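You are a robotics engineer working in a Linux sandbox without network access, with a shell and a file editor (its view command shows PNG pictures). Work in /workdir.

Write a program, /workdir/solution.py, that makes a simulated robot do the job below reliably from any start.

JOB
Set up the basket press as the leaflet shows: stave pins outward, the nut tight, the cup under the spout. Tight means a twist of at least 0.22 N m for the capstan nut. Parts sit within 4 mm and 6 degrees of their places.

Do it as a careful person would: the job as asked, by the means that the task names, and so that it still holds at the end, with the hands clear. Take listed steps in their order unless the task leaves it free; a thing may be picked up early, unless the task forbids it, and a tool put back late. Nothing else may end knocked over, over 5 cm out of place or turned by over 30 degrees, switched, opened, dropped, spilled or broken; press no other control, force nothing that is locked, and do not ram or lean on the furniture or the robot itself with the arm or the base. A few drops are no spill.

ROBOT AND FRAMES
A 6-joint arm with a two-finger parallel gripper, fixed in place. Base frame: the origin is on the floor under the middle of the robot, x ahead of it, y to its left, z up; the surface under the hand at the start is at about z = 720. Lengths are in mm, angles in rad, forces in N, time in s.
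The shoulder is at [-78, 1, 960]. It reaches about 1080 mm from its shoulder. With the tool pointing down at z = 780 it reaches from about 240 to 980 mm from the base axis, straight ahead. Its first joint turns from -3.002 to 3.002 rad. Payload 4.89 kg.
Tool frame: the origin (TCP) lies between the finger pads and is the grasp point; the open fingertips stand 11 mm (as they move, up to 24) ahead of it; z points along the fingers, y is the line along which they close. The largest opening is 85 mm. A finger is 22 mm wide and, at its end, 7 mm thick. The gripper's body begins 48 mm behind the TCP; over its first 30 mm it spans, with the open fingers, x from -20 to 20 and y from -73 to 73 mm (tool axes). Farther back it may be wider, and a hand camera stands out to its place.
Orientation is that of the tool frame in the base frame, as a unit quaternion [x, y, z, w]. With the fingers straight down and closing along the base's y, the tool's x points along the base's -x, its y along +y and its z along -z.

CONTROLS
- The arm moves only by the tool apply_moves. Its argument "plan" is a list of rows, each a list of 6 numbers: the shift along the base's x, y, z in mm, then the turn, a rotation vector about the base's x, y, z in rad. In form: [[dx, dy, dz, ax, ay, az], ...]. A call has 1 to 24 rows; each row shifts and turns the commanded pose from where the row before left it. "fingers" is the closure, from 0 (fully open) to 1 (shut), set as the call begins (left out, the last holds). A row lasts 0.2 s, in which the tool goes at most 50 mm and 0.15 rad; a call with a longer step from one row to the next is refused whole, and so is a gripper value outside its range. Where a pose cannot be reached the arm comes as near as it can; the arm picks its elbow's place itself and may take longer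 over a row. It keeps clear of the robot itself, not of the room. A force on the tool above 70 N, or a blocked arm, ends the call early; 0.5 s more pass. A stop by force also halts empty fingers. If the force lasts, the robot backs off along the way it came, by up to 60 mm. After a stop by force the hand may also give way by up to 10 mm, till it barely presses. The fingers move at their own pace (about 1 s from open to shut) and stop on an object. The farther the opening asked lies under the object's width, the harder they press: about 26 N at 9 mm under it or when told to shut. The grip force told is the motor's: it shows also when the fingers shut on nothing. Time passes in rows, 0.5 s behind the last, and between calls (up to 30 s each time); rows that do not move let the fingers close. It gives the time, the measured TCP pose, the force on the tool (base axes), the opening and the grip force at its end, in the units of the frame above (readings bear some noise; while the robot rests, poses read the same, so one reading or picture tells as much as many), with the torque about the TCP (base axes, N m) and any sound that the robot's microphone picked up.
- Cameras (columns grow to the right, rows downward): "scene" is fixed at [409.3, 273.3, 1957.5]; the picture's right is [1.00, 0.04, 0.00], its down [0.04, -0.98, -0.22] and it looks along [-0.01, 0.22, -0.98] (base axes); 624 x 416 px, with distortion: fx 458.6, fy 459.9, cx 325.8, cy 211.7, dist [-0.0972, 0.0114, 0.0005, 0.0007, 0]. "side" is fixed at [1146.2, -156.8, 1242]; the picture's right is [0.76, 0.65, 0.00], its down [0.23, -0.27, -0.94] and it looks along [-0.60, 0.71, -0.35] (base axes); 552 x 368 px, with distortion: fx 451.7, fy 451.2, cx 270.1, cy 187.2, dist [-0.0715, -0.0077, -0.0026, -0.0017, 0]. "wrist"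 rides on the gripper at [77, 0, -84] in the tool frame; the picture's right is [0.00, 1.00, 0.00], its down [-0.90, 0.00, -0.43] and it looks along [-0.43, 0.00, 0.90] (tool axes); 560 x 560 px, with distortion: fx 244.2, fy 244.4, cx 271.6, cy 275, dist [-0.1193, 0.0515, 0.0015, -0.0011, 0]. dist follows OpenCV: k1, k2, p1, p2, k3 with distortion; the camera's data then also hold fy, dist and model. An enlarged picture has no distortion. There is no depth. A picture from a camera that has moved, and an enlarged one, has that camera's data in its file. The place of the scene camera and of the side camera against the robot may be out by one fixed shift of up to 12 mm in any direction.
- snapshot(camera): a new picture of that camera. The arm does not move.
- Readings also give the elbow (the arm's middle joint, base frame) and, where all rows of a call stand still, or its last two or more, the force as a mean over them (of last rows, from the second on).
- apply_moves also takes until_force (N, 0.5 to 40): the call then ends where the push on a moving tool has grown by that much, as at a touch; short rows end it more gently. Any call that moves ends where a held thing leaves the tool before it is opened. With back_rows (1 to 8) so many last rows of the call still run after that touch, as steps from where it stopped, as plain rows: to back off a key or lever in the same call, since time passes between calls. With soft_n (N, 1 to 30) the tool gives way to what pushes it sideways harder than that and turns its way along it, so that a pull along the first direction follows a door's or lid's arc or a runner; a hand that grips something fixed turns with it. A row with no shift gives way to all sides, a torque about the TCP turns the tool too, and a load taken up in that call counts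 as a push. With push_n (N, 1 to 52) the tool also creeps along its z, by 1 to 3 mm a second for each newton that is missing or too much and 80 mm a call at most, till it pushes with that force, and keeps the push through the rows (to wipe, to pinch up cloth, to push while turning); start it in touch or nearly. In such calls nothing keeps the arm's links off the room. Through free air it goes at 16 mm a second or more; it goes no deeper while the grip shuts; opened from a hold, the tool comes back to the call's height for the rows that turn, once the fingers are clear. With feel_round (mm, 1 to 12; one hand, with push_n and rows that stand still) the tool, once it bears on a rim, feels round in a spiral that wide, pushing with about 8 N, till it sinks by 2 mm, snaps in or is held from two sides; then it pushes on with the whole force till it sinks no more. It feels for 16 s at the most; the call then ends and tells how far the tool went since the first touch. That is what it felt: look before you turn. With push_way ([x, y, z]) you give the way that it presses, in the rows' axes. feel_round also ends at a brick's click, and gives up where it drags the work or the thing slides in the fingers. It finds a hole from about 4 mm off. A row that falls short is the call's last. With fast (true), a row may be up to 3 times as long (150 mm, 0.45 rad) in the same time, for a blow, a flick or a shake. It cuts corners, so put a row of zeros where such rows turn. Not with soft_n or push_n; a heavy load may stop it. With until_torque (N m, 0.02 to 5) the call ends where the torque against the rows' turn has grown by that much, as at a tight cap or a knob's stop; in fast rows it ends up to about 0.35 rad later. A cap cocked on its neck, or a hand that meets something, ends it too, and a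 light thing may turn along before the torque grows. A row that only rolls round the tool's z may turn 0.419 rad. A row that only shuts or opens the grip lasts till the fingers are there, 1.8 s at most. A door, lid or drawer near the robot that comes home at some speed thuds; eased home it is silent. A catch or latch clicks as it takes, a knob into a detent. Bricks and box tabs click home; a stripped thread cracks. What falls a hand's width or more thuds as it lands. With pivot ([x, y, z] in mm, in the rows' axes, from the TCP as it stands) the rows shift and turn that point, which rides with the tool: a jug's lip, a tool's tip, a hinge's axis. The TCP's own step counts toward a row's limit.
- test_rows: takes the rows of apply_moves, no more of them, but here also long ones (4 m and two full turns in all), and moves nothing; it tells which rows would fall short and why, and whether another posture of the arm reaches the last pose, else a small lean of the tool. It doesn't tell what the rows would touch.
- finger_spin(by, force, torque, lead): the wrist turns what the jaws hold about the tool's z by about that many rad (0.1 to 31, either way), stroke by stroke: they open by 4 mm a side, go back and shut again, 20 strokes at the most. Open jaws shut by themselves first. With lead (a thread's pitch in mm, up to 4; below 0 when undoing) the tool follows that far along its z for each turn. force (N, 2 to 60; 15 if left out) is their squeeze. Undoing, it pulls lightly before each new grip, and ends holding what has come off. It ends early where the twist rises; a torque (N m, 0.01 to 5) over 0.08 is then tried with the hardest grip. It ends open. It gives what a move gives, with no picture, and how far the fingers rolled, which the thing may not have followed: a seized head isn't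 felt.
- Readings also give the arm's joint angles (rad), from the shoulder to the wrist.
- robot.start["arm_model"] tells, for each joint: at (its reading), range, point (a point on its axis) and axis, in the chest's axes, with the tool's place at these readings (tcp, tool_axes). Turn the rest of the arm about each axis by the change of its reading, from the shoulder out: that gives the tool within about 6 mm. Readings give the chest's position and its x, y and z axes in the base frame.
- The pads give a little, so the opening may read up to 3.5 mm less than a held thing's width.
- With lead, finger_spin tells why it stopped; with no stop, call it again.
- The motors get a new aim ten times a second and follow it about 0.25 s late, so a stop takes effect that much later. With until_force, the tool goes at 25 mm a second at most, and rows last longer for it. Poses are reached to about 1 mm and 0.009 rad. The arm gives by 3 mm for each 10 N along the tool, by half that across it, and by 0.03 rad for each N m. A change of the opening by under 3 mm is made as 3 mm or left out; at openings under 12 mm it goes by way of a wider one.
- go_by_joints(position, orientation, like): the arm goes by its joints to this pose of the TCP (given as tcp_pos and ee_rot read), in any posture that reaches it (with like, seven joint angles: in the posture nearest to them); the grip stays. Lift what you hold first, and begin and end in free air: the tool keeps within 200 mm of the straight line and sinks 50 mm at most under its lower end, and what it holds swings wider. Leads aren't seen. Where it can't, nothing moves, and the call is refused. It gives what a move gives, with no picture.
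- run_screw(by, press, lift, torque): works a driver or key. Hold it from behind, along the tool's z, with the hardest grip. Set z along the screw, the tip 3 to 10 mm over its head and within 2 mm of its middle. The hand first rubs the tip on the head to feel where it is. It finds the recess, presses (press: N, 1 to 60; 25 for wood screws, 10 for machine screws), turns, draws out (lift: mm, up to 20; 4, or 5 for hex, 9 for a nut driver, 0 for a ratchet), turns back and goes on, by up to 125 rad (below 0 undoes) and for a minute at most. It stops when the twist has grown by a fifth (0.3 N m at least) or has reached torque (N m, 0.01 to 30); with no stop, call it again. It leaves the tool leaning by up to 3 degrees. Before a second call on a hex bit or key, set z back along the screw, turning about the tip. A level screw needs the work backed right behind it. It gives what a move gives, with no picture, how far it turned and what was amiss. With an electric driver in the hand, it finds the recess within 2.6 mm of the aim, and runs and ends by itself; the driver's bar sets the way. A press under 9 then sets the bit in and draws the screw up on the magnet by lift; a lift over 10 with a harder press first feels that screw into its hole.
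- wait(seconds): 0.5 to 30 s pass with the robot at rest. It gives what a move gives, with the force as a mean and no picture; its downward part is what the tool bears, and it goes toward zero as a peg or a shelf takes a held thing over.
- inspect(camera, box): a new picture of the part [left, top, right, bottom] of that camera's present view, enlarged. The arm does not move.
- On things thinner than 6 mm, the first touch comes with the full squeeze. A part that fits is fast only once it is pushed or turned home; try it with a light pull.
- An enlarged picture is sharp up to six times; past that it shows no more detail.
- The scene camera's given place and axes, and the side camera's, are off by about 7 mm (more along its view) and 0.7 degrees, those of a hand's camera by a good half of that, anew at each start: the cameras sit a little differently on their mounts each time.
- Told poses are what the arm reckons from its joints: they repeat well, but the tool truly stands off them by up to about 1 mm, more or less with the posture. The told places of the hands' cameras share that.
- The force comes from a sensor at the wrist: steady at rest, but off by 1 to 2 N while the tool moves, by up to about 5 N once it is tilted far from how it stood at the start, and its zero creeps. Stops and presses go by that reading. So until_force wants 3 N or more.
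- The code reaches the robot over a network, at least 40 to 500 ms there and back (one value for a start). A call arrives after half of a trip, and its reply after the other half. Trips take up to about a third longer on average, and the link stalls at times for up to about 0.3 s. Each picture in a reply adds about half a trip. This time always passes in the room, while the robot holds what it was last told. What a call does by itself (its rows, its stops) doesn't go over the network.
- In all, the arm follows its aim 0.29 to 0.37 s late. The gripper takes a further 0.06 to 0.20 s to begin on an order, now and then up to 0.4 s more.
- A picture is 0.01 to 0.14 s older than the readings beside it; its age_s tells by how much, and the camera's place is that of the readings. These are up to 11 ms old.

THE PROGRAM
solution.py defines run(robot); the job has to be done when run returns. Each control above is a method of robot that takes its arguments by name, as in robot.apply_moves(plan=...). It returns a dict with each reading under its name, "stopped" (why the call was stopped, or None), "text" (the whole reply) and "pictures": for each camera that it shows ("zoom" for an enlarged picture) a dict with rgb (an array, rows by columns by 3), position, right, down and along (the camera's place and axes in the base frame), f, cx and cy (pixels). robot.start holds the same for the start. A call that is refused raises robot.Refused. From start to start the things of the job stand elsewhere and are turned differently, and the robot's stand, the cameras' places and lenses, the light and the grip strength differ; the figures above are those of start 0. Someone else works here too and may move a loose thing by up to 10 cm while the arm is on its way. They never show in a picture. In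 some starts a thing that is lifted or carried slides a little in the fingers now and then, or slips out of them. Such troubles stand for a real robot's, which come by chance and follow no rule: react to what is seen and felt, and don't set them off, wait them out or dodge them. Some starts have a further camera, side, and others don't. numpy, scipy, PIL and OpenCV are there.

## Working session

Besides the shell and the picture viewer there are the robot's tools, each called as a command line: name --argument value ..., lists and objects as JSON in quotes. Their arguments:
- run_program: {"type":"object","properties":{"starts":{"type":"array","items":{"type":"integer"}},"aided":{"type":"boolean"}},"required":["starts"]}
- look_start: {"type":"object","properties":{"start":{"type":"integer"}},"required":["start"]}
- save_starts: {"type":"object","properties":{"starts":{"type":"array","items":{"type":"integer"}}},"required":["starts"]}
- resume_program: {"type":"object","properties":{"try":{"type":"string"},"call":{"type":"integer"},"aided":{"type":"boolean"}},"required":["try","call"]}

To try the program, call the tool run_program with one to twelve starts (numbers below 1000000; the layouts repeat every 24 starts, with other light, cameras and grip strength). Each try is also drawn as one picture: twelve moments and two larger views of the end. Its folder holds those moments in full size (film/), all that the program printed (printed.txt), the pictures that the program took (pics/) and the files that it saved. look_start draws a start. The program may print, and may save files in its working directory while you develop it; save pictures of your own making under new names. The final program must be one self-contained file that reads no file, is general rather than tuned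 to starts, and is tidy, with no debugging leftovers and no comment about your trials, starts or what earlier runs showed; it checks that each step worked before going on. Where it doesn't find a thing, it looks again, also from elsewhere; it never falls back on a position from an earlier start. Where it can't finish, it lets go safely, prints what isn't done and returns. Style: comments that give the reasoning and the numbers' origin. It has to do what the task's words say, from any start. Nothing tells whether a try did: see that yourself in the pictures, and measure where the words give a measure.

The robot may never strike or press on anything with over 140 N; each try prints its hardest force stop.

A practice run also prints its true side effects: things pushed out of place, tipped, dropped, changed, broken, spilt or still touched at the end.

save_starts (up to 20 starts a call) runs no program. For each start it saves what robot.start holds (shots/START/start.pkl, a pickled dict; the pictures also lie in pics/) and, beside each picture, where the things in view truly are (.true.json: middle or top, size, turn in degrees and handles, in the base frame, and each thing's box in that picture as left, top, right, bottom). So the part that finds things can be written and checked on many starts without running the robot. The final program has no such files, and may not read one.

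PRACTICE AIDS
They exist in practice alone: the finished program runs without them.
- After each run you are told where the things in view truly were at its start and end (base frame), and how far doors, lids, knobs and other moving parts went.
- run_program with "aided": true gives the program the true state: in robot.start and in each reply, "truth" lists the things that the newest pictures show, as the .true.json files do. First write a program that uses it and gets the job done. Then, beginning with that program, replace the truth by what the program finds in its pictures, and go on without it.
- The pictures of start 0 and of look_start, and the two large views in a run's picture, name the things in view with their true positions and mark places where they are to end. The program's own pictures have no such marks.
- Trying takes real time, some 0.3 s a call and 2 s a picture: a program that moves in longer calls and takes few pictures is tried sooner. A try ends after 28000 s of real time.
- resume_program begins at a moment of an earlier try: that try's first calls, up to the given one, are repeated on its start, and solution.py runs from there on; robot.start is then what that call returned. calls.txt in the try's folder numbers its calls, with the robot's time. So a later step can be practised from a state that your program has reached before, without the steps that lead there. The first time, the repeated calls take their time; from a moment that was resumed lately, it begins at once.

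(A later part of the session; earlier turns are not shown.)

```bash
cd /workdir/dev; cat src/40_vision.py src/45_find.py
```

```text
# ------------------------------------------------------------------------------------ vision

def edge_field(rgb, floor=None):
    """Edges as a field of doubled angles, near length 1 on a clear edge whatever its contrast."""
    gx, gy = (cv2.Sobel(rgb, cv2.CV_32F, *order, scale=1 / 8) for order in ((1, 0), (0, 1)))
    xx, yy, xy = (gx * gx).sum(2), (gy * gy).sum(2), (gx * gy).sum(2)
    floor = floor or max(16.0, 9 * float(np.median(xx + yy)))  # three times the noise, 4 levels at least
    return np.dstack([xx - yy, 2 * xy]) / (xx + yy + floor)[..., None]


class View:
    """One picture with its camera. mount corrects the camera's told pose, in its own axes;
    blue is the table's colour as this camera sees it."""

    def __init__(self, picture, mount=None, tcp=None, gap=FULL_GAP, blue=(0, 0)):
        left, _, right = np.linalg.svd(np.c_[picture["right"], picture["down"], picture["along"]])
        self.told = pose(picture["position"], left @ right)
        self.mount = np.eye(4) if mount is None else mount
        self.tcp, self.gap, self.blue = tcp, gap, blue
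        self.focal = np.array([picture["f"], picture.get("fy", picture["f"])])
        self.centre = np.array([picture["cx"], picture["cy"]])
        self.distortion = np.array(picture.get("dist", np.zeros(5)), float)
        self.raw = np.asarray(picture["rgb"])
        self.size = np.array(self.raw.shape[1::-1])

    def rgb(self):
        return cv2.GaussianBlur(np.float32(self.raw), (0, 0), 0.8)

    def tinted(self, blue):
        self.blue = blue
        self.__dict__.pop("hue", None)
        return self

    @property
    def camera(self):
        return self.told @ self.mount

    @property
    def eye(self):
        return self.camera[:3, 3]

    def project(self, points):
        seen = carry(inverse(self.camera), points)
        flat = seen[..., :2] / np.maximum(seen[..., 2:], 1e-3)
        if self.distortion.any():
            k1, k2, p1, p2, _ = self.distortion
            x, y = np.clip(flat[..., 0], -1.6, 1.6), np.clip(flat[..., 1], -1.6, 1.6)
            r2 = x * x + y * y
            gain = 1 + k1 * r2 + k2 * r2 * r2
            flat = np.stack([x * gain + 2 * p1 * x * y + p2 * (r2 + 2 * x * x),
                             y * gain + p1 * (r2 + 2 * y * y) + 2 * p2 * x * y], -1)
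        return flat * self.focal + self.centre

    def inside(self, pixels, margin=2):
        return ((pixels >= margin) & (pixels < self.size - 1 - margin)).all(-1)

    def scale(self, point):
        """Pixels for each mm at a point."""
        return self.focal[0] / max(carry(inverse(self.camera), point)[2], 30.0)

    @staticmethod
    def read(image, pixels):
        """Values of an image between its pixels; 0 outside it."""
        grid = np.clip(pixels, -9, 9999).astype(np.float32)
        values = cv2.remap(image, np.atleast_2d(grid[..., 0]), np.atleast_2d(grid[..., 1]), cv2.INTER_LINEAR)
        return values.reshape(pixels.shape[:-1] + image.shape[2:])

    def grain(self):
        return edge_field(self.rgb)

    def hue(self):
        """The two colour measures of TINTS for each pixel."""
        return np.log(self.rgb + 4) @ np.float32([[1, 1], [0, -2], [-1, 1]]) - np.float32(self.blue)

    def hand_triangles(self):
        if self.tcp is None:
            return np.zeros((0, 3, 3))
        return carry(self.tcp, hand_at(round(self.gap)).triangles)


def occluders(view, middle, radius, others):
    """Triangles of the hand, and of those other things that may stand before a ball."""
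    sight = middle - view.eye
    found = [view.hand_triangles]
    for shape, frame in others:
        to_other = carry(frame, shape.middle) - view.eye
        share = np.clip(to_other @ sight / (sight @ sight), 0, 1)
        if length(to_other - share * sight) < shape.radius + radius * share:
            found.append(carry(frame, shape.triangles))
    return np.concatenate(found)


class Outline:
    """The edge points of a shape that a view shows: its contour, and its creases."""

    def __init__(self, view, shape, frame, others=()):
        eye = carry(inverse(frame), view.eye)
        facing = (shape.beside * (eye - shape.edge)[:, None]).sum(2) > 0
        contour = facing[:, 0] != facing[:, 1]
        keep = np.flatnonzero(contour | (facing.all(1) & shape.crease))
        keep = keep[view.inside(view.project(carry(frame, shape.edge[keep])))]
        lifted = shape.edge[keep] + 0.15 * shape.beside[keep].sum(1)  # off the surface, which would hide itself
        clear = ~hidden(lifted, eye, shape.triangles)
        keep, lifted = keep[clear], lifted[clear]
        screen = occluders(view, carry(frame, shape.middle), shape.radius, others)
        keep = keep[~hidden(carry(frame, lifted), view.eye, screen)]
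        self.view, self.points, self.tangents, self.contour = view, shape.edge[keep], shape.tangent[keep], contour[keep]
        self.found = self.normals = self.weights = None

    def pixels(self, frame):
        """The points in the picture, and the unit normals of their edges there."""
        pixels = self.view.project(carry(frame, self.points))
        along = unit(self.view.project(carry(frame, self.points + 0.5 * self.tangents)) - pixels)
        return pixels, np.c_[-along[:, 1], along[:, 0]]

    def match(self, frame, window):
        """Seek each point's edge within a window (pixels) along its normal."""
        pixels, normals = self.pixels(frame)
        steps = np.arange(-window - 1, window + 1.01, 0.5)
        ladder = pixels[:, None] + normals[:, None] * steps[:, None]
        sideways = normals[:, None, ::-1] * (1.5, -1.5)
        profile = sum(View.read(self.view.rgb, ladder + k * sideways) for k in (-1, 0, 1)) / 3
        slope, steps = length(profile[:, 2:] - profile[:, :-2]), steps[2:-2]
        before, here, after = slope[:, :-2], slope[:, 1:-1], slope[:, 2:]
        peaks = np.where((here >= before) & (here >= after), here, 0)
        best = np.arange(len(pixels)), np.argmax(np.sqrt(peaks) * np.exp(-0.5 * (steps / (0.8 * window)) ** 2), 1)
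        between = (before[best] - after[best]) / np.minimum(before[best] - 2 * here[best] + after[best], -1e-6)
        self.found = pixels + normals * (steps[best[1]] + 0.25 * np.clip(between, -1, 1))[:, None]
        self.normals = normals
        # A step of 20 levels a pixel is a sure edge. Creases are rounded, so they count for less.
        self.weights = (np.minimum(peaks[best], 20) / 20 * (peaks[best] > 3) * np.where(self.contour, 1.0, 0.6)
                        * self.view.inside(pixels, window + 2))

    def misfit(self, frame):
        return ((self.view.project(carry(frame, self.points)) - self.found) * self.normals).sum(1)

    def support(self, frame):
        """For each point, about 1 where the picture has an edge of its direction, else about 0."""
        pixels, normals = self.pixels(frame)
        doubled = np.c_[normals[:, 0] ** 2 - normals[:, 1] ** 2, 2 * normals[:, 0] * normals[:, 1]]
        return (View.read(self.view.grain, pixels) * doubled).sum(1)


def solve(misfit, weights, spread, tolerance, start=None):
    """Robust Gauss-Newton. spread is how far each unknown is likely to lie from 0; a misfit
    well over the tolerance (pixels) is taken for a wrong edge."""
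    values = np.zeros(len(spread)) if start is None else start
    base = misfit(values)
    slopes = np.array([(misfit(values + 1e-4 * e) - base) / 1e-4 for e in np.eye(len(values))]).T
    prior, change = 1 / np.asarray(spread) ** 2, np.zeros(len(values))
    for _ in range(8):
        trust = weights ** 2 / (1 + ((base + slopes @ change) / tolerance) ** 2)
        change = -np.linalg.solve(slopes.T @ (slopes * trust[:, None]) + np.diag(prior),
                                  slopes.T @ (trust * base) + prior * values)
    return values + change


def nudged(frame, values, basis):
    """A pose shifted by values[:3] and turned by values[3:], along and about the axes of basis."""
    return basis @ pose(values[:3], turn(values[3:])) @ inverse(basis) @ frame


STANDING = (20, 20, 1e-4, 1e-6, 1e-6, 0.3)  # a thing that rests at a known height: x, y and yaw are free


def refine(shape, frame, views, others=(), spread=STANDING, reach=2.5, basis=None):
    """Pull a pose, good to about reach (mm), onto the pictures' edges."""
    basis = pose(carry(frame, shape.middle)) if basis is None else basis
    values, now = np.zeros(6), frame
    for share in (1.0, 0.7, 0.45, 0.3, 0.0):
        if share in (1.0, 0.45):
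            outlines = [o for o in (Outline(view, shape, now, others) for view in views) if len(o.points) > 5]
        if not outlines:
            break
        windows = [max(2.0, round(share * reach * o.view.scale(carry(now, shape.middle)))) for o in outlines]
        for outline, window in zip(outlines, windows):
            outline.match(now, window)
        values = solve(lambda v: np.concatenate([o.misfit(nudged(frame, v, basis)) for o in outlines]),
                       np.concatenate([o.weights for o in outlines]), spread, max(windows) / 4, values)
        now = nudged(frame, values, basis)
    return now


def sweep(shape, frame, views, span, step, turns=(0.0,), others=(), basis=None):
    """Try shifts within +-span and the given turns, in the x-y plane of basis (else a level one).
    Returns the pose whose edges fit best."""
    middle = carry(frame, shape.middle)
    basis = pose(middle) if basis is None else basis
    steps = np.arange(-span, span + 1e-6, step)
    shifts = np.array([(x, y, 0) for x in steps for y in steps]) @ basis[:3, :3].T
    fields = [cv2.GaussianBlur(view.grain, (0, 0), max(0.6, 0.45 * step * view.scale(middle))) for view in views]
    best, best_score = frame, -np.inf
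    for angle in turns:
        turned = nudged(frame, (0, 0, 0, 0, 0, angle), basis)
        scores, count = np.zeros(len(shifts)), 1
        for view, field in zip(views, fields):
            outline = Outline(view, shape, turned, others)
            if len(outline.points) > 5:
                thin = slice(None, None, len(outline.points) // 250 + 1)
                normals = outline.pixels(turned)[1][thin]
                doubled = np.c_[normals[:, 0] ** 2 - normals[:, 1] ** 2, 2 * normals[:, 0] * normals[:, 1]]
                pixels = view.project(carry(turned, outline.points[thin]) + shifts[:, None])
                scores += (View.read(field, pixels) * doubled).sum((1, 2))
                count += len(normals)
        if scores.max() / count > best_score:
            best, best_score = shifted(turned, shifts[scores.argmax()]), scores.max() / count
    return best


def edge_support(shape, frame, views, others=()):
    """Mean support of a shape's contour in the views, and the number of points it rests on."""
    values = [np.zeros(0)]
    for view in views:
        outline = Outline(view, shape, frame, others)
        if len(outline.points):
            values.append(outline.support(frame)[outline.contour])
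    values = np.concatenate(values)
    return (values.mean() if len(values) else 0.0), len(values)


def tint_match(hue, kind):
    """Near 1 for colours within a kind's range, near 0 well outside it."""
    first, second, first_width, second_width = TINTS[kind]
    off = ((hue[..., 0] - first) / first_width) ** 2 + ((hue[..., 1] - second) / second_width) ** 2
    return 1 / (1 + off * off * off)


def tint_support(kind, shape, frame, views, others=()):
    """How much of a shape's visible surface has the colour of that kind."""
    values = [np.zeros(1)]
    thin = slice(None, None, len(shape.face) // 300 + 1)
    for view in views:
        eye = carry(inverse(frame), view.eye)
        points = (shape.face + 0.2 * shape.normal)[thin][(unit(eye - shape.face) * shape.normal).sum(1)[thin] > 0.2]
        points = carry(frame, points[~hidden(points, eye, shape.triangles)])
        points = points[view.inside(view.project(points))]
        points = points[~hidden(points, view.eye, occluders(view, carry(frame, shape.middle), shape.radius, others))]
        if len(points):
            values.append(tint_match(View.read(view.hue, view.project(points)), kind))
    return np.concatenate(values).mean()


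def spot_tray(view):
    """The red tray round its grey floor: returns the middle and how red the ring is."""
    logs = np.log(view.rgb + 3)
    # This measure ignores a warm or cool light. The tray has 0.4 to 0.8; tiles and woods have under 0.2.
    red = np.clip((logs @ (1, -2, 1) - 0.2) / 0.2, 0, 1).astype(np.float32)
    step = 3.0
    grid = np.stack(np.meshgrid(np.arange(-600, 1200, step), np.arange(-1100, 1100, step), [TABLE + 85.0]), -1)[:, :, 0]
    flat = View.read(red, view.project(grid))
    radius = step * length(np.stack(np.meshgrid(np.arange(-42, 43), np.arange(-42, 43)), -1))
    ring, rest = (radius > 64) & (radius < 95), (radius < 58) | ((radius > 105) & (radius < 125))
    score = cv2.filter2D(flat, -1, (ring / ring.sum() - rest / rest.sum()).astype(np.float32))
    best = np.unravel_index(score.argmax(), score.shape)
    return grid[best] * (1, 1, 0) + TABLE * UP, float(score[best])


def calibrate(views, frames):
    """Solve for the camera's mount and the press's pose together. frames holds the press as each
    view alone shows it; they disagree by the mount's error, which turns with the tool."""
    press = level(*np.mean([f[:2, 3] for f in frames], 0), TABLE, yaw_of(frames[0]))
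    outlines = [Outline(view, PRESS, frame) for view, frame in zip(views, frames)]
    spread = (20, 20, 0.05, 1e-6, 1e-6, 0.1) + (6,) * 3 + (0.01,) * 3

    def misfit(values):
        for view in views:
            view.mount = pose(values[6:9], turn(values[9:]))
        return np.concatenate([o.misfit(nudged(press, values[:6], press)) for o in outlines])

    values = np.zeros(12)
    for tolerance in (20.0, 3.0, 1.0, 0.6, 0.5):
        if tolerance != 3.0:
            for outline, frame in zip(outlines, frames):
                outline.match(frame, 3.0)
        values = solve(misfit, np.concatenate([o.weights for o in outlines]), spread, tolerance, values)
        error = np.abs(misfit(values))[np.concatenate([o.weights for o in outlines]) > 0.3]
        frames = [nudged(press, values[:6], press)] * len(views)
    return frames[0], views[0].mount, float(np.median(error))


class TopView:
    """Several views laid on one level grid. Only at its true height does an edge fall on the same
    cells in all of them, so a shape is sought by its upper edges, each in the slice of its height."""

    STEP = 2.0

    def __init__(self, views, frame, bounds):
        self.views, self.frame = views, frame
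        xs, ys = np.arange(*bounds[:2], self.STEP), np.arange(*bounds[2:], self.STEP)
        self.grid = np.stack(np.meshgrid(xs, ys, [0.0]), -1)[:, :, 0]
        self.weights = [self._weight(view) for view in views]
        self.slices = {}

    @staticmethod
    def _weight(view):
        """Steep rays count most, as they pass the fewest other things; the hand's pixels count nothing."""
        pixels = np.stack(np.meshgrid(*map(np.arange, view.size)), -1)
        rays = np.dstack([(pixels - view.centre) / view.focal, np.ones(pixels.shape[:2])]) @ view.camera[:3, :3].T
        slant = length(rays[..., :2]) / np.maximum(-rays[..., 2], 1e-3)
        weight = np.float32(np.exp(-(slant / 0.8) ** 2) * view.inside(pixels, 4))
        for triangle in view.hand_triangles[((view.hand_triangles - view.eye) @ view.camera[:3, 2] > 10).all(1)]:
            cv2.fillConvexPoly(weight, np.int32(view.project(triangle)), 0)
        return weight

    def _warp(self, view, image, z):
        """An image of a view (enlarged, so without distortion) as it falls on the grid at a height."""
        cells = inverse(view.camera) @ self.frame @ pose(self.grid[0, 0] + UP * z, np.eye(3) * self.STEP)
        lens = np.array([[view.focal[0], 0, view.centre[0]], [0, view.focal[1], view.centre[1]], [0, 0, 1]])
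        return cv2.warpPerspective(image, lens @ cells[:3, [0, 1, 3]], self.grid.shape[1::-1],
                                   flags=cv2.INTER_LINEAR | cv2.WARP_INVERSE_MAP)

    def edges(self, z):
        if z not in self.slices:
            total, shares = np.zeros((2,) + self.grid.shape[:2], np.float32), 0.1
            for view, weight in zip(self.views, self.weights):
                share = self._warp(view, weight, z)
                if share.any():
                    x, y, w, h = cv2.boundingRect(np.uint8(share > 0))
                    part = np.s_[y:y + h, x:x + w]
                    field = edge_field(self._warp(view, view.rgb, z)[part], 40.0)
                    total[:, part[0], part[1]] += field.transpose(2, 0, 1) * share[part]
                    shares = shares + share
            self.slices[z] = [cv2.GaussianBlur(half / shares, (0, 0), 0.7) for half in total]
        return self.slices[z]

    def tints(self, kind, heights):
        """For each height, how well the views agree on the kind's colour in each cell."""
        sums = np.zeros((len(heights),) + self.grid.shape[:2] + (2,), np.float32)
        for view, weight in zip(self.views, self.weights):
            image = np.dstack([weight * tint_match(view.hue, kind), weight])
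            sums += [self._warp(view, image, z) for z in heights]
        return {z: [total[..., 0] / (total[..., 1] + 0.1)] for z, total in zip(heights, sums)}

    def _gather(self, images, points, factors):
        """Sum over the points of images[height], shifted by each point's place and weighted."""
        total = np.zeros(self.grid.shape[:2], np.float32)
        rows, columns = total.shape
        for (x, y, z), factor in zip(points, np.float32(factors)):
            i, j = round(y / self.STEP), round(x / self.STEP)
            if abs(i) < rows and abs(j) < columns:
                for image, weight in zip(images[round(z)], factor):
                    total[max(0, -i):rows - max(0, i), max(0, -j):columns - max(0, j)] += (
                        weight * image[max(0, i):rows + min(0, i), max(0, j):columns + min(0, j)])
        return total / len(points)

    def candidates(self, kind, rest, yaws, count):
        """The likeliest poses of a kind that lies in a resting pose, best first."""
        shape, up = SHAPES[kind], rest[2, :3]
        facing = shape.beside @ up > 0.05
        keep = ((facing[:, 0] != facing[:, 1]) | (facing.all(1) & shape.crease)) & (np.abs(shape.tangent @ up) < 0.7)
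        keep &= carry(rest, shape.edge)[:, 2] < 110  # higher edges leave the pictures
        keep[keep] = ~hidden(shape.edge[keep] + 0.15 * shape.beside[keep].sum(1), 3000 * up + 1, shape.triangles)
        keep = np.flatnonzero(keep)[::keep.sum() // 90 + 1]
        edges, tangents = carry(rest, shape.edge[keep]), shape.tangent[keep] @ rest[:3, :3].T
        across = np.arctan2(tangents[:, 0], -tangents[:, 1])
        # Whatever lies on the surface, or within it, shows the kind's colour from all sides.
        inner = carry(rest, shape.face - 1.0 * shape.normal)
        inner = inner[inner[:, 2] < 110]
        inner = inner[np.argsort(-inner[:, 2])[:max(30, len(inner) // 3)]]
        inner = inner[::len(inner) // 30 + 1]
        for points in (edges, inner):
            points[:, 2] = 6 * np.round(points[:, 2] / 6)  # a slice for each 6 mm of height
        fields = {z: self.edges(z) for z in set(edges[:, 2])}
        tints = self.tints(kind, list(set(inner[:, 2])))
        best, best_yaw = np.zeros((2,) + self.grid.shape[:2], np.float32)
        for yaw in yaws:
            doubled = np.c_[np.cos(2 * (across + yaw)), np.sin(2 * (across + yaw))]
            score = self._gather(fields, carry(level(yaw=yaw), edges), doubled)
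            score *= self._gather(tints, carry(level(yaw=yaw), inner), np.ones((len(inner), 1))) + 0.1
            best_yaw[score > best] = yaw
            best = np.maximum(best, score)
        found = []
        for _ in range(count):
            cell = np.unravel_index(best.argmax(), best.shape)
            found.append((float(best[cell]), self.frame @ level(*self.grid[cell], best_yaw[cell]) @ rest))
            best[length(self.grid - self.grid[cell]) < 22] = 0
        return found


def likeness(kind, frame, views, others=()):
    """From 0 to 1: a thing truly there scores 0.5 or more, by its edges and its colour."""
    edges, count = edge_support(SHAPES[kind], frame, views, others)
    if count < 12:
        return 0.0
    return edges * min(1.0, 0.3 + tint_support(kind, SHAPES[kind], frame, views, others))


def pin_outward(frame, views, others=()):
    """A stave's pose, turned about if its pin shows better on the other face."""
    def evidence(candidate):
        screen = [*others, (STAVE_BODY, candidate)]
        edges, count = edge_support(PIN, candidate, views, screen)
        return (edges + tint_support("pin", PIN, candidate, views, screen) - 0.25) * count  # wood scores under 0.25
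    return max((frame, frame @ level(yaw=np.pi)), key=evidence)


def fit(kind, frame, views, others=(), span=4.0, turns=(0.0,)):
    """A resting thing's pose near a guess, and how like the thing the pictures are there."""
    shape = SHAPES[kind]
    middle = carry(frame, shape.middle)
    views = sorted((v for v in views if v.inside(v.project(middle), 10)), key=lambda v: length(v.eye - middle))[:5]
    frame = refine(shape, sweep(shape, frame, views, span, 1.0 if span < 9 else 2.0, turns, others), views, others)
    if kind == "stave":
        frame = refine(shape, pin_outward(frame, views, others), views, others)
    return frame, likeness(kind, frame, views, others)


class Eyes:
    """The wrist camera."""

    def __init__(self, arm):
        self.arm = arm
        self.lens = arm.robot.start["pictures"]["wrist"]
        self.mount, self.blue = np.eye(4), (0, 0)

    def look(self, points, margin=10.0):
        """An enlarged picture that holds the points, with a margin (mm) round them."""
        camera = self.arm.tcp @ CAMERA
        right, down, along, position = camera[:3].T
        whole = View(dict(self.lens, position=position, right=right, down=down, along=along), self.mount)
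        points = np.atleast_2d(points)
        pixels = np.clip(whole.project(points), 0, whole.size)
        low, high = pixels.min(0), pixels.max(0)
        # Six times is the greatest enlargement that adds detail.
        half = (high - low).max() / 2 + margin * whole.scale(points.mean(0))
        half = np.clip(half, whole.size.min() / 12, whole.size.min() / 2 - 1)
        middle = np.clip((low + high) / 2, half, whole.size - 1 - half)
        corners = [int(v) for v in (*(middle - half), *(middle + half))]
        picture = self.arm.robot.inspect(camera="wrist", box=corners)["pictures"]["zoom"]
        return View(picture, self.mount, self.arm.tcp, self.arm.gap, self.blue)

    def look_at(self, shape, frame, margin=10.0):
        return self.look(carry(frame, shape.hull), margin)
```

```bash
cd /workdir/dev; cat src/50_plan.py; cat hooks.py e6.py build.py
```

```text
# ---------------------------------------------------------------------------------- planning

class Thing:
    def __init__(self, kind, frame):
        self.kind, self.shape, self.frame = kind, SHAPES[kind], frame
        self.slot = None  # its place in the press, once it is there

    @property
    def middle(self):
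        return carry(self.frame, self.shape.middle)


class Bench:
    """What is known of the press and of the things round it."""

    def __init__(self, press):
        self.press, self.things = press, []

    def solids(self, *left_out):
        return [(PRESS, self.press)] + [(t.shape, t.frame) for t in self.things if t not in left_out]

    def loose(self, kind=None):
        return [t for t in self.things if t.slot is None and t.kind in ([kind] if kind else ORDER)]

    def room(self, tcp, gap, solids):
        """Clearance of the hand from the table, the walls and the solids; 12 mm counts as plenty."""
        hand = hand_at(round(gap))
        x, y, z = carry(inverse(self.press) @ tcp, hand.corners).T
        jug = np.max([JUG_CORNER[0] - x, JUG_CORNER[1] - y, z - JUG_CORNER[2]], 0).min()
        # The table's height is sure, so less is needed there; the walls' places are not.
        least = min(12.0, 3 * z.min(), x.min() - BENCH[0] - 20, BENCH[3] - y.max() - 20, jug)
        to_tool, near = inverse(tcp), []
        for shape, frame in solids:
            if length(carry(to_tool @ frame, shape.middle) - (0, 0, -60)) < shape.radius + 240:
                points = shape.cloud[shape.cloud @ frame[2, :3] + frame[2, 3] > TABLE + z.min() - 12]
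                points = carry(to_tool @ frame, points)
                near.append(points[((points > hand.corners.min(0) - 12) & (points < hand.corners.max(0) + 12)).all(1)])
        return min(least, hand.distance(np.concatenate(near))) if near else least


ORDER = ("bag", "stave", "hoop", "plate", "block", "disc", "nut", "cup")
X, Y, Z = np.eye(3)
ROUND = [turn(UP * a)[:, 0] for a in np.arange(0, 180, 15) * DEG]

# Where the pads may meet a part, 10 mm up from their ends: the point between them, the line they
# close along, the width there, a cost, and whether the part can go into the press held so.
HOLDS = {
    "bag": [((x, 9.3 + width / 2, 32), Y, width, abs(x) / 10, abs(x) < 25) for x, width in
            ((0, 48), (-16, 48), (16, 48), (-20, 47.6), (20, 47.6), (-30, 45), (30, 45), (-37, 42), (37, 42))],
    "stave": [((0, 0, 85), Y, 10, 0, True), *[((0, 0, z), X, 34, 1, False) for z in (82, 49)]],
    "hoop": [*[((x, 0, 12), Y, 12.4, 0, True) for x in (-91, 91)],
             *[(side * 77 * way + 12 * Z, way, 2.5, 2, False) for way in ROUND[2:-1] for side in (-1, 1)]],
    "plate": [*[((x, 28.15, 24), Y, 15.5, abs(x) / 10, True) for x in (0, -8, 8, -14, 14, -20, 20)],
              ((0, 33.3, 12), Y, 50, 2, False), ((0, 28, 14), Z, 28, 2, False)],
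    "block": [*[((x, 0, 18), Y, 25.8, abs(x) / 10, True) for x in (0, -10, 10, -16, 16, -22, 22, -28, 28)],
              ((0, 0, 15), Z, 30.2, 1, False)],
    "disc": [((0, 0, 19), way, 31, 0, True) for way in ROUND],
    "nut": [((0, 0, 21), Y, 32, 0, True)],
    "cup": [((0, 0, 30), way, 54.5, 0, True) for way in ROUND],
}


class Grip:
    """One way to hold a part: the TCP in the part's frame, with the pads closed on it."""

    def __init__(self, local, width, cost, fits, margin):
        self.local, self.width, self.cost, self.fits = local, width, cost, fits
        self.wide = width + 2 * margin  # opening on the way to the part
        self.slack = width + 5  # opening that lets it go


@functools.lru_cache(maxsize=None)
def grips(kind):
    found = []
    for point, line_, width, cost, fits in HOLDS[kind]:
        start = -Z if abs(line_[2]) < 0.5 else X
        for side, angle, shallow in itertools.product((-1, 1), np.arange(-180, 180, 7.5) * DEG, (0, 3, 6)):
            along = turn(line_ * angle) @ start
            axes = np.c_[np.cross(side * line_, along), side * line_, along]
            local = pose(point - along * (tip_reach(width) - 10 + shallow), axes)
            found += [Grip(local, width, cost + shallow / 3 + more, fits, margin) for margin, more in ((8, 0), (4, 1.5))]
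    return found


def slots(kind):
    """The places of a kind in the press frame, as the leaflet shows them. Each is a list of the
    poses that look the same."""
    halves, any_way = (0, np.pi), np.arange(0, 360, 15) * DEG
    return {
        "bag": [[level(0, 0, STEEL_FLOOR, a)] for a in halves],
        "stave": [[level(yaw=a - np.pi / 2) @ level(0, POCKET_RADIUS, TRAY_FLOOR)] for a in POCKETS],
        "hoop": [[level(0, 0, 144.2, a) for a in halves]],  # on the pins
        "plate": [[level(0, 0, 140, a)] for a in halves],
        "block": [[level(x, 0, 168, a + np.pi / 2) for a in halves] for x in (-22, 22)],
        "disc": [[level(0, 0, 198, a) for a in any_way]],
        "nut": [[level(0, 0, 218, a) for a in any_way]],
        "cup": [[level(RING_X, 0, BOARD_TOP, a) for a in any_way]],
    }[kind]


LIFT = 110.0  # a part rises straight by this much, which clears the standing staves


def strain(tcp):
    """How awkward a grip pose is for the arm and the camera; infinite if it is out of reach."""
    if tcp[2, 2] > -np.cos(53 * DEG):
        return np.inf
    cost = (lean_of(tcp) / (25 * DEG)) ** 2 + 3 * max(0.0, tcp[2, 0])  # from overhead, the camera sees little
    for rise in (0, LIFT):
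        angles = joints(shifted(tcp, rise * UP))
        if angles is None or abs(angles[2]) > ROLL_LIMIT - 0.12:
            return np.inf
        cost += 5 * max(0.0, 0.5 - angles[1]) + 5 * max(0.0, angles[1] - 2.6)
    return cost


def crowding(room):
    return np.inf if room < 1.5 else (12 / min(room, 12) - 1) * 0.8


def cheapest(options, extra):
    """The option (cost, ...) with the least cost + extra(...); extra is slow and never below 0."""
    best, least = None, np.inf
    for cost, *option in sorted(options, key=lambda o: o[0]):
        if cost >= least:
            break
        cost += extra(*option)
        if cost < least:
            best, least = option, cost
    return best


def by_pose(function):
    """Remember a function's values by its arguments, the first of which is a pose."""
    known = {}

    def remembered(frame, *rest):
        key = (np.int32(np.round(frame * 100)).tobytes(), *rest)
        if key not in known:
            known[key] = function(frame, *rest)
        return known[key]
    return remembered


def plan_transfer(bench, things, goals, fitting=True):
    """The best (thing, grip, goal) that takes one of the things to one of the goals, or None."""
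    effort = by_pose(strain)
    at_pick = by_pose(lambda tcp, gap, thing: crowding(bench.room(tcp, gap, bench.solids(thing))))
    at_goal = by_pose(lambda tcp, gap: crowding(bench.room(tcp, gap, bench.solids(*things))))
    options = []
    for grip in grips(things[0].kind):
        if grip.fits or not fitting:
            picks = [(effort(t.frame @ grip.local), t) for t in things]
            picks = [pick for pick in picks if pick[0] < np.inf]
            for goal in goals if picks else ():
                cost = grip.cost + effort(goal @ grip.local)
                options += [(cost + more, thing, grip, goal) for more, thing in picks if cost < np.inf]

    def extra(thing, grip, goal):
        cost = at_goal(goal @ grip.local, grip.slack)
        return cost if cost == np.inf else cost + at_pick(thing.frame @ grip.local, grip.wide, thing)

    return cheapest(options, extra)


def free_spots(bench, thing, count=10):
    """Places on the table, in easy reach, that lie farthest from everything else."""
    grid = np.array([(x, y, 0) for x in np.arange(BENCH[0] + 150, BENCH[1] - 200, 15.0)
                     for y in np.arange(BENCH[2] + 30, BENCH[3] - 150, 15.0)])
    free = grid[:, 1] - BENCH[2] + 30  # the hand may overhang the table's front edge, the part may not
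    points = carry(bench.press, grid)
    for shape, frame in bench.solids(thing):
        free = np.minimum(free, KDTree(carry(frame, shape.cloud[::3])[:, :2]).query(points[:, :2])[0])
    extent = length((thing.shape.hull - thing.shape.middle)[:, :2]).max()
    distance = length(points[:, :2] - SHOULDER[:2])
    merit = np.minimum(free - extent, 90) - 0.5 * np.maximum(np.abs(distance - 620) - 120, 0)
    merit -= 0.02 * length(points[:, :2] - thing.middle[:2])
    merit[(free < extent + 12) | (grid[:, 1] < BENCH[2] + extent + 20)] = -np.inf
    spots = []
    while len(spots) < count and merit.max() > -np.inf:
        spots.append(points[merit.argmax()])
        merit[length(points - spots[-1]) < 60] = -np.inf
    return spots


def upright_at(spot, shape):
    return [level(*spot, yaw) @ pose(-shape.middle * (1, 1, 0)) for yaw in np.arange(0, 360, 30) * DEG]


def plan_aside(bench, thing, goals):
    """A (grip, goal) that sets a thing down elsewhere, such that it can go on to one of the goals."""
    start = thing.frame
    for spot in free_spots(bench, thing):
        poses = upright_at(spot, thing.shape)
        for _ in range(4):
            plan = plan_transfer(bench, [thing], poses, fitting=False) if poses else None
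            if not plan:
                break
            thing.frame = plan[2]
            onward = not goals or plan_transfer(bench, [thing], goals)
            thing.frame = start
            if onward:
                return plan[1:]
            poses = [p for p in poses if p is not plan[2]]
    return None


import pickle as _pk, time as _time, builtins as _bi, traceback as _tb
np.set_printoptions(suppress=True,precision=2,linewidth=220)
_LOG=open('log.txt','a');_T0=_time.time();_JOB=[None];_N=[0]
def log(*a): _bi.print('[%4d]'%(_time.time()-_T0),*a,file=_LOG,flush=True)
def _wrap(owner,name,after=None,before=None):
    f=getattr(owner,name) if owner else globals()[name]
    def g(*a,**k):
        s=before(*a,**k) if before else None
        r=f(*a,**k)
        if after: after(r,s,*a,**k)
        return r
    setattr(owner,name,g) if owner else globals().__setitem__(name,g)
def _d(A,B): return np.r_[(inverse(A)@B)[:3,3],Rotation.from_matrix((inverse(A)@B)[:3,:3]).as_rotvec()/DEG]
def _draw(view,items,tag):
    im=view.raw.copy()
    for shape,frame,col in items:
        o=Outline(view,shape,frame)
        for q in view.project(carry(frame,o.points)): cv2.circle(im,tuple(np.int32(q*16).tolist()),12,col,-1,cv2.LINE_AA,4)
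    _N[0]+=1;cv2.imwrite('v%03d_%s.jpg'%(_N[0],tag),im[...,::-1]);return 'v%03d'%_N[0]
_wrap(Job,'__init__',lambda r,s,j,*a:_JOB.__setitem__(0,j))
def _rows(r,s,arm,plan,gap=None,**k):
    if r['stopped'] or k.get('push_n') or k.get('until_torque') or gap is not None or 'sound' in r['text']:
        extra=[l for l in r['text'].split('\n') if l.split(':')[0] not in('t','tcp_pos','ee_rot','force','mean force','torque','finger_gap','grip_force','joint angles','elbow','chest position','chest axes') and not l.startswith('joints allow')]
        log('     rows t=%.0f'%r['t'],len(plan),gap,k,'->',arm.tcp[:3,3],'F',arm.force,'T',arm.torque,'gap',arm.gap,r['grip_force'],' | '.join(extra).replace('the force on the tool changed by as much as was asked; the commanded pose now lies on the row\'s line, as far along as the tool got','touch')[:260])
_wrap(Arm,'rows',_rows)
def _fit(r,s,kind,frame,views,*a,**k):
    if len(views)==1: log('   fit',kind,'moved',_d(frame,r[0]),'score %.2f'%r[1],_draw(views[0],[(SHAPES[kind],r[0],(0,255,0))],kind))
    elif _DET[0]>1: log('   cand',kind,carry(inverse(_JOB[0].bench.press),carry(r[0],SHAPES[kind].middle)),'score %.2f'%r[1])
_wrap(None,'fit',_fit)
_DET=[0];_LAST=[None];_LK=[]
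_wrap(Eyes,'look',lambda r,s,*a,**k:_LAST.__setitem__(0,r))
_wrap(None,'likeness',lambda r,s,k,f,*a:_LK.append((r,f)))
def _cl(r,s,j):
    (a,now),(b,before)=_LK[-2:]
    log('   load','SLIP' if r else 'ok',_d(before,now),'now %.2f before %.2f'%(a,b),'seen-held',_d(j.held,j.seen),_draw(_LAST[0],[(j.load.shape,before,(255,0,0)),(j.load.shape,now,(0,255,0))],'held'))
_wrap(Job,'check_load',_cl)
_wrap(Job,'local_press',lambda r,s,j:log('   press',_d(j.bench.press,r)[:3]))
_wrap(Job,'lower',lambda r,s,j,g:log('   lower %.1f'%r,'F',j.arm.force))
_wrap(Job,'find_press',lambda r,s,j:log('press',r,j.bench.press[:3,3],yaw_of(j.bench.press)))
def _fp(r,s,j):
    _DET[0]=2;log('found',{k:sum(t.kind==k for t in j.bench.things) for k in COUNTS if sum(t.kind==k for t in j.bench.things)!=COUNTS[k]},len(j.bench.things))
    _pk.dump(dict(press=j.bench.press,things=[(t.kind,t.frame) for t in j.bench.things]),open('found.pkl','wb'))
_wrap(Job,'find_parts',_fp)
_wrap(Job,'pick',None,lambda j,t,g:log('PICK',t.kind,carry(inverse(j.bench.press),t.middle),'tilt %.0f'%(-np.arcsin((t.frame@g.local)[2,0])/DEG),'pad',carry(g.local,[0,0,tip_reach(g.width)-10]),'w',g.width,g.wide,'call',_CALLS[0]))
_wrap(Job,'insert',None,lambda j,s:log('  INSERT',s[:3,3],round(yaw_of(s)/DEG),'call',_CALLS[0]))
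_wrap(Job,'set_down',None,lambda j,g:log('  SETDOWN',(inverse(j.bench.press)@g)[:3,3],'call',_CALLS[0]))
_wrap(Job,'search',None,lambda j,k,n:log('SEARCH',k,n))
def _state(j,kind):
    log('STEP',kind,'call',_CALLS[0]);_pk.dump(dict(call=_CALLS[0],press=j.bench.press,mount=j.eyes.mount,blue=j.eyes.blue,things=[(t.kind,t.frame,t.slot) for t in j.bench.things]),open('state_%s.pkl'%kind,'wb'))
_wrap(Job,'do_step',None,_state)
def print(*a): log('PRINT',*a)
_CALLS=[0]
class _Count:
    def __init__(s,r): s.r=r;s.start=r.start;s.Refused=r.Refused
    def __getattr__(s,n):
        f=getattr(s.r,n)
        def g(**k):
            _CALLS[0]+=1;return f(**k)
        return g
def _restore(j,st):
    j.bench=Bench(np.array(st['press']));j.eyes.mount=np.array(st['mount']);j.eyes.blue=np.array(st['blue']);_CALLS[0]=st['call'];_DET[0]=2
    for k,f,sl in st['things']:
        t=Thing(k,np.array(f));t.slot=None if sl is None else np.array(sl);j.bench.things.append(t)
def run(robot):
    j=Job(_Count(robot))
    try: j.work();log('DONE')
    except Trouble as e: log('GAVE UP',e)
    except Exception: log(_tb.format_exc())
import sys,glob
src=''.join(open(f).read() for f in sorted(glob.glob('/workdir/dev/src/*.py')))
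open('/workdir/dev/core.py','w').write(src)
for f in sys.argv[1:]: src+='\n\n'+open('/workdir/dev/'+f).read()
open('/workdir/solution.py','w').write(src.rstrip('\n')+'\n')
```

```bash
cd /workdir/dev; cat src/60_job.py
```

```text
# ----------------------------------------------------------------------------------- the job

SAFE = TABLE + 275  # nothing on the bench is higher: the leaflet's top is at 268, the spindle's at 235
SURE = 0.45  # least likeness of a thing that is taken for found
# In the pads a part can slide two ways and turn about the closing line; the rest is held firm.
IN_HAND = (2.0, 2.0, 0.3, 0.01, 0.01, 0.05)


STILL = [0.0] * 6

# For each kind: the height over its seat that clears the parts round it, the height of the opening
# that it has to find, and the shifts (along its own x and y) tried in turn if it lands on the rim.
RING = [(0, 0)] + [(r * np.cos(a), r * np.sin(a)) for r in (1.8, 3.2) for a in np.arange(0, 360, 60) * DEG]
ENTRIES = {
    "bag": (70, 8, [(0, 0), (0, 2)]),
    "stave": (110, 18.5, [(0, 0), (1, 0), (-1, 0), (0, 0.7), (0, -0.7), (2, 0), (-2, 0), (1, 0.7), (-1, 0.7),
                          (1, -0.7), (-1, -0.7), (3, 0), (-3, 0)]),
    "hoop": (60, 26, RING),
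    "plate": (70, 4, RING[:7]),
    "block": (50, 4, RING[:1]),
    "disc": (60, 37, RING),
    "nut": (40, 17, RING[:1]),
    "cup": (90, 1, RING[:1]),
}


def viewpoint(point, distance, heading=0.0):
    """A tool pose whose camera looks at a point about as steeply as the arm's reach allows."""
    for tilt, swing in sorted(itertools.product(range(-15, 46, 5), (0, -45, 45, -90, 90, -135, 135)),
                              key=lambda option: abs(option[0]) + abs(option[1]) / 10):
        axes = tool_axes(wrap(bearing(point) + heading + swing * DEG), tilt * DEG)
        sight = axes @ (-0.1, 0, 0.995)  # the middle of the picture's upper half, which the fingers leave free
        tcp = pose(point - distance * sight - axes @ CAMERA[:3, 3], axes)
        tcp[2, 3] = max(tcp[2, 3], SAFE + 30)
        if reachable(tcp):
            return tcp
    return within_reach(tcp)


class Job:
    def __init__(self, robot):
        self.robot, self.arm = robot, Arm(robot)
        self.eyes = Eyes(self.arm)
        self.bench = None
        self.load, self.grip = None, None  # the thing in the hand
        self.held, self.seen = None, None  # its pose in the tool frame: as reckoned, and as the camera shows it
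        self.last_seen, self.upset = {}, False

    # ---- moving

    def travel(self, goal, gap=None):
        """Up, over everything, and down to a pose."""
        points = hand_at(0).corners
        if self.load:
            points = np.r_[points, carry(self.held, self.load.shape.hull)]
        under = max(-(points @ end[2, :3]).min() for end in (self.arm.tcp, goal))
        self.check(self.arm.follow(arc(self.arm.tcp, goal, SAFE + under), gap))

    def check(self, stopped):
        if stopped:
            raise Trouble(stopped)

    # ---- finding things

    def find_press(self):
        """Find the press in the scene picture, then calibrate the wrist camera on it from four sides."""
        place, _ = spot_tray(View(self.robot.snapshot(camera="scene")["pictures"]["scene"]))
        heading, views, frames = bearing(place), [], []
        for spin, ahead, side, height in ((2.3, 70, -60, 410), (0.8, 130, 60, 390), (-0.8, 0, -60, 420), (-2.3, 70, 60, 400)):
            axes = tool_axes(heading + spin)
            eye = place + turn(UP * (heading + spin)) @ (-ahead, side, height)
            self.travel(within_reach(pose(eye - axes @ CAMERA[:3, 3], axes)))
            view = self.eyes.look(place + 70 * UP, 165)
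            place, _ = spot_tray(view)
            if frames:
                frame = level(*place, yaw_of(frames[-1]))
            else:
                frame = sweep(PRESS, level(*place), [view], 4, 2, np.arange(0, 360, 3) * DEG)
            frame = sweep(PRESS, frame, [view], 6, 1.5, (-0.03, 0, 0.03))
            frames.append(refine(PRESS, frame, [view], spread=(20, 20, 8, 1e-6, 1e-6, 0.1)))
            views.append(view)
        press, self.eyes.mount, _ = calibrate(views, frames)
        self.bench = Bench(press)
        return edge_support(PRESS, press, views)[0]

    def survey(self, points, distance=440.0, heading=0.0):
        views = []
        for point in points:
            self.travel(viewpoint(point, distance, heading))
            views.append(self.eyes.look(point, 0.57 * distance))
        return views

    def survey_bench(self):
        press = self.bench.press
        columns = np.arange(-540, 540, 175)
        views = self.survey(carry(press, [(x, y, 0) for y, way in ((-150, 1), (30, -1), (210, 1)) for x in columns[::way]]))
        if not any(self.eyes.blue):
            # The table's blue is the bluest half of what the bench shows.
            grid = carry(press, [(x, y, 0) for x in np.arange(*BENCH[:2], 15) for y in np.arange(BENCH[2], 200, 15)])
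            hues = np.concatenate([View.read(v.hue, v.project(grid)[v.inside(v.project(grid))]) for v in views])
            self.eyes.blue = np.median(hues[hues[:, 0] < np.percentile(hues[:, 0], 60)], 0)
            views = [v.tinted(self.eyes.blue) for v in views]
        return TopView(views, press, (BENCH[0] + 20, BENCH[1] - 20, BENCH[2] - 10, BENCH[3] - 60))

    def find_parts(self):
        top = self.survey_bench()
        for kind, count in COUNTS.items():
            self.detect(top, kind, count)

    def detect(self, top, kind, count):
        """Add up to count things of a kind that the views show and that aren't known yet."""
        shape = SHAPES[kind]
        rest = pose(-shape.middle * (1, 1, 0))
        yaws = {"rack": [0], "leaflet": np.arange(-14, 15), "disc": [0], "cup": [0]}.get(kind)
        step = np.clip(250 / shape.radius, 3, 10)
        yaws = np.arange(0, 360 if kind in ("bag", "plate", "stave") else 180, step) if yaws is None else yaws
        found = []
        for _, frame in top.candidates(kind, rest, np.array(yaws) * DEG, count + 3):
            found.append(fit(kind, frame, top.views, self.bench.solids(), 3.0, np.array([-0.5, 0, 0.5]) * step * DEG))
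        for frame, score in sorted(found, key=lambda f: -f[1]):
            thing = Thing(kind, frame)
            if count and score > (SURE if kind in ORDER else 0.3) and all(length(thing.middle - t.middle) > 20 for t in self.bench.things):
                self.bench.things.append(thing)
                count -= 1

    def locate(self, thing):
        """Measure a resting thing from where the hand is; False if it isn't there."""
        view = self.eyes.look_at(thing.shape, thing.frame, 20)
        frame, score = fit(thing.kind, thing.frame, [view], self.bench.solids(thing), 4.0, np.array([-4, 0, 4]) * DEG)
        if score > SURE:
            thing.frame = frame
        return score > SURE

    def search(self, kind, near):
        """Look for missing things of a kind: round a point first, then all over the bench."""
        press, missing = self.bench.press, lambda: COUNTS[kind] - sum(t.kind == kind for t in self.bench.things)
        if near is not None:
            x, y, _ = carry(inverse(press), near)
            views = self.survey(carry(press, [(x + dx, y + dy, 0) for dx, dy in ((-70, -70), (70, -70), (70, 70), (-70, 70))]))
            self.detect(TopView(views, press, (x - 220, x + 220, y - 220, y + 220)), kind, missing())
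        if missing():
            self.detect(self.survey_bench(), kind, missing())

    def forget(self, thing):
        self.bench.things.remove(thing)
        self.last_seen[thing.kind] = thing.middle

    # ---- handling

    def pads(self):
        """Frame between the pads, with z along the closing line."""
        return self.arm.tcp @ pose((0, 0, tip_reach(self.arm.gap) - 10), np.c_[Z, X, Y])

    def carry_to(self, frame, step=45.0, **options):
        """Move the held part straight to a pose; returns why the arm stopped early, or None."""
        stopped = self.arm.move(frame @ inverse(self.held), step, **options)
        self.load.frame = self.arm.tcp @ self.held
        if abs(self.arm.gap - self.grip.width) > 4:
            raise Trouble(f"the {self.load.kind} has left the fingers")
        return stopped

    def pick(self, thing, grip):
        self.travel(shifted(thing.frame @ grip.local, LIFT * UP), grip.wide)
        planned = thing.frame
        if not self.locate(thing):
            self.forget(thing)
            raise Trouble(f"the {thing.kind} isn't where it was")
        goal = thing.frame @ grip.local
        if length(turn_between(planned, thing.frame)) > 0.3 or self.bench.room(goal, grip.wide, self.bench.solids(thing)) < 0.5:
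            raise Trouble(f"the {thing.kind} needs another grip")
        self.check(self.arm.move(shifted(goal, (LIFT - 10) * UP)))
        self.check(self.arm.move(shifted(goal, 8 * UP), until_force=5))
        self.check(self.arm.move(goal, until_force=5))
        self.arm.rows([STILL] * 3, 0)
        self.load, self.grip = thing, grip
        # The pads centre the part and square it up; along them it stays where it was seen.
        off = inverse(self.pads()) @ thing.frame @ grip.local @ inverse(self.arm.tcp) @ self.pads()
        self.held = inverse(self.arm.tcp) @ self.pads() @ level(*off[:2, 3], 0, yaw_of(off)) @ inverse(self.pads()) @ self.arm.tcp @ inverse(grip.local)
        if abs(self.arm.gap - grip.width) > 3:
            self.load = None
            raise Trouble(f"the fingers closed to {self.arm.gap} mm on the {thing.kind}")
        view = self.eyes.look_at(thing.shape, thing.frame, 20)
        seen = refine(thing.shape, self.arm.tcp @ self.held, [view], self.bench.solids(thing), IN_HAND, 2.0, self.pads())
        self.seen = inverse(self.arm.tcp) @ seen
        start = self.arm.tcp @ self.held
        self.check(self.carry_to(shifted(start, 12 * UP), 4))
        self.check(self.carry_to(shifted(start, LIFT * UP), 25))

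    def check_load(self):
        """See whether the part has slid in the fingers, and allow for it. One picture tells a change
        far better than a pose, so it is held against the one taken as the fingers closed."""
        thing, before, pads = self.load, self.arm.tcp @ self.seen, self.pads()
        views, others = [self.eyes.look_at(thing.shape, before, 20)], self.bench.solids(thing)
        now = sweep(thing.shape, before, views, 12, 1.5, np.arange(-15, 16, 3) * DEG, others, pads)
        now = refine(thing.shape, now, views, others, IN_HAND, 2.0, pads)
        if likeness(thing.kind, now, views, others) < likeness(thing.kind, before, views, others) + 0.12:
            return False
        change = inverse(self.arm.tcp) @ now @ inverse(self.seen)
        self.held, self.seen = change @ self.held, change @ self.seen
        return True

    def local_press(self):
        """The press as it shows from here, which takes out the arm's error in this posture."""
        press, view = self.bench.press, self.eyes.look(self.bench.press[:3, 3] + 80 * UP, 110)
        others = self.bench.solids(self.load)[1:] + [(self.load.shape, self.arm.tcp @ self.held)]
        seen = refine(PRESS, press, [view], others, (0.7, 0.7, 0.3, 1e-6, 1e-6, 0.001), 1.5)
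        return seen if length(seen[:3, 3] - press[:3, 3]) < 1.5 else press

    def lower(self, goal):
        """Lower the part until it bears on something; returns how far above the goal that is."""
        self.carry_to(shifted(goal, -5 * UP), 2.0, until_force=4)
        return carry(self.load.frame, self.load.shape.middle)[2] - carry(goal, self.load.shape.middle)[2]

    def let_go(self):
        self.load.frame = self.arm.tcp @ self.held
        self.arm.rows([STILL] * 3, self.grip.slack)
        self.load = None
        self.check(self.arm.move(shifted(self.arm.tcp, 30 * UP), 6))
        self.check(self.arm.move(within_reach(shifted(self.arm.tcp, 70 * UP)), 30))

    def set_down(self, goal):
        """Stand the held part on the table."""
        thing = self.load
        self.travel(shifted(goal, LIFT * UP) @ inverse(self.held))
        self.check_load()
        self.check(self.carry_to(shifted(goal, (LIFT - 5) * UP)))
        self.check(self.carry_to(shifted(goal, 10 * UP), until_force=4))
        self.lower(goal)
        self.let_go()
        thing.frame = goal
        if not self.locate(thing):
            self.forget(thing)

    def insert(self, slot):
        """Bring the held part over its place and seat it there."""
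        thing = self.load
        clear, mouth, pokes = ENTRIES[thing.kind]
        aside = self.bench.press[:3, 0] * (50 if thing.kind == "cup" else 0)  # the spout overhangs the cup's place
        goal = self.bench.press @ slot
        self.travel(shifted(goal, aside + clear * UP) @ inverse(self.held))
        if self.check_load() and (strain(goal @ inverse(self.held)) == np.inf or self.bench.room(
                goal @ inverse(self.held), self.grip.slack, self.bench.solids(thing)) < 1):
            raise Trouble(f"the {thing.kind} has slid too far in the fingers")
        self.check(self.carry_to(shifted(goal, aside + (clear - 4) * UP)))
        self.check(self.carry_to(shifted(goal, aside + (mouth + 7) * UP), until_force=4))
        goal = self.local_press() @ slot
        for poke in pokes:
            aim = goal @ pose((*poke, 0))
            self.check(self.carry_to(shifted(aim, (mouth + 5) * UP), until_force=6))
            self.check(self.carry_to(shifted(aim, (mouth + 2.5) * UP), until_force=6))
            if self.lower(aim) < (3.5 if thing.kind != "nut" else 99):
                return
            self.carry_to(shifted(self.load.frame, 4 * UP))
        raise Trouble(f"the {thing.kind} doesn't go down into its place")

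    def place(self, slot):
        thing = self.load
        self.insert(slot)
        if thing.kind == "nut":
            return self.screw(slot)
        if thing.kind == "cup":
            self.arm.rows([STILL] * 3, self.grip.slack + 8)
            self.grip = Grip(self.grip.local, self.grip.width + 8, 0, True, 0)
        self.let_go()
        goal = self.bench.press @ slot
        thing.frame = goal
        if not self.locate(thing):
            self.forget(thing)
            raise Trouble(f"the {thing.kind} isn't seen in its place")
        # The task allows 4 mm and 6 degrees; the rest is left for the error of measuring.
        if length(thing.middle - carry(goal, thing.shape.middle)) > 2.8 or (
                thing.kind not in ("disc", "cup") and length(turn_between(goal, thing.frame)) > 4 * DEG):
            raise Trouble(f"the {thing.kind} is off its place")
        thing.slot = slot

    def screw(self, slot):
        raise Trouble("no nut routine yet")

    # ---- the steps

    def open_slots(self, kind):
        taken = [t.slot for t in self.bench.things if t.kind == kind and t.slot is not None]
        return [slot for alike in slots(kind) if not any(np.allclose(a, b) for a in alike for b in taken) for slot in alike]

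    def move_aside(self, thing, goals):
        plan = plan_aside(self.bench, thing, goals)
        if plan:
            self.pick(thing, plan[0])
            self.set_down(plan[1])
        return bool(plan)

    def advance(self, kind):
        """Put one part of a kind in its place, or make that easier."""
        bench = self.bench
        if not bench.loose(kind):
            self.search(kind, self.last_seen.pop(kind, None))
        things, goals = bench.loose(kind), [bench.press @ slot for slot in self.open_slots(kind)]
        if not things:
            raise Trouble(f"no {kind} is to be seen")
        plan = plan_transfer(bench, things, goals)
        if plan:
            self.pick(*plan[:2])
            self.place(inverse(bench.press) @ plan[2])
        elif not any(self.move_aside(thing, goals) for thing in things):
            # It can't be taken at all: clear away its nearest neighbour.
            apart = lambda other: min(length(other.middle - thing.middle) for thing in things)
            neighbours = sorted((t for t in bench.loose() if t.kind != kind and apart(t) < 180), key=apart)
            if not any(self.move_aside(other, None) for other in neighbours):
                raise Trouble(f"no way is found to take the {kind}")

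    def recover(self):
        """Get the hand empty and clear after something went wrong."""
        thing = self.load
        if thing and abs(self.arm.gap - self.grip.width) > 4:
            self.load = None
            self.forget(thing)
        elif not thing and self.arm.reply["grip_force"] > 5:
            self.arm.rows([STILL] * 3, self.arm.gap + 12)
        self.arm.move(within_reach(shifted(self.arm.tcp, max(0, TABLE + 260 - self.arm.tcp[2, 3]) * UP)), 15)
        if self.load:
            self.check_load()
            others = self.bench.solids(thing)
            poses = [p for spot in free_spots(self.bench, thing) for p in upright_at(spot, thing.shape)]
            options = [(strain(p @ inverse(self.held)) + index / 12, p) for index, p in enumerate(poses)]
            best = cheapest(options, lambda p: crowding(self.bench.room(p @ inverse(self.held), self.grip.slack, others)))
            if not best:
                raise Trouble(f"no place is found to set the {thing.kind} down")
            self.set_down(best[0])

    def do_step(self, kind):
        troubles = []
        for _ in range(8 + 3 * COUNTS[kind]):
            try:
                if troubles and self.upset:
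                    self.recover()
                    self.upset = False
                if not self.open_slots(kind):
                    return
                self.advance(kind)
            except Trouble as trouble:
                troubles.append(trouble)
                self.upset = True
                print(f"Trying again: {trouble}.")
        raise Trouble(f"the {kind} step failed again and again")

    def work(self):
        self.find_press()
        self.find_parts()
        for kind in ORDER:
            self.do_step(kind)
```

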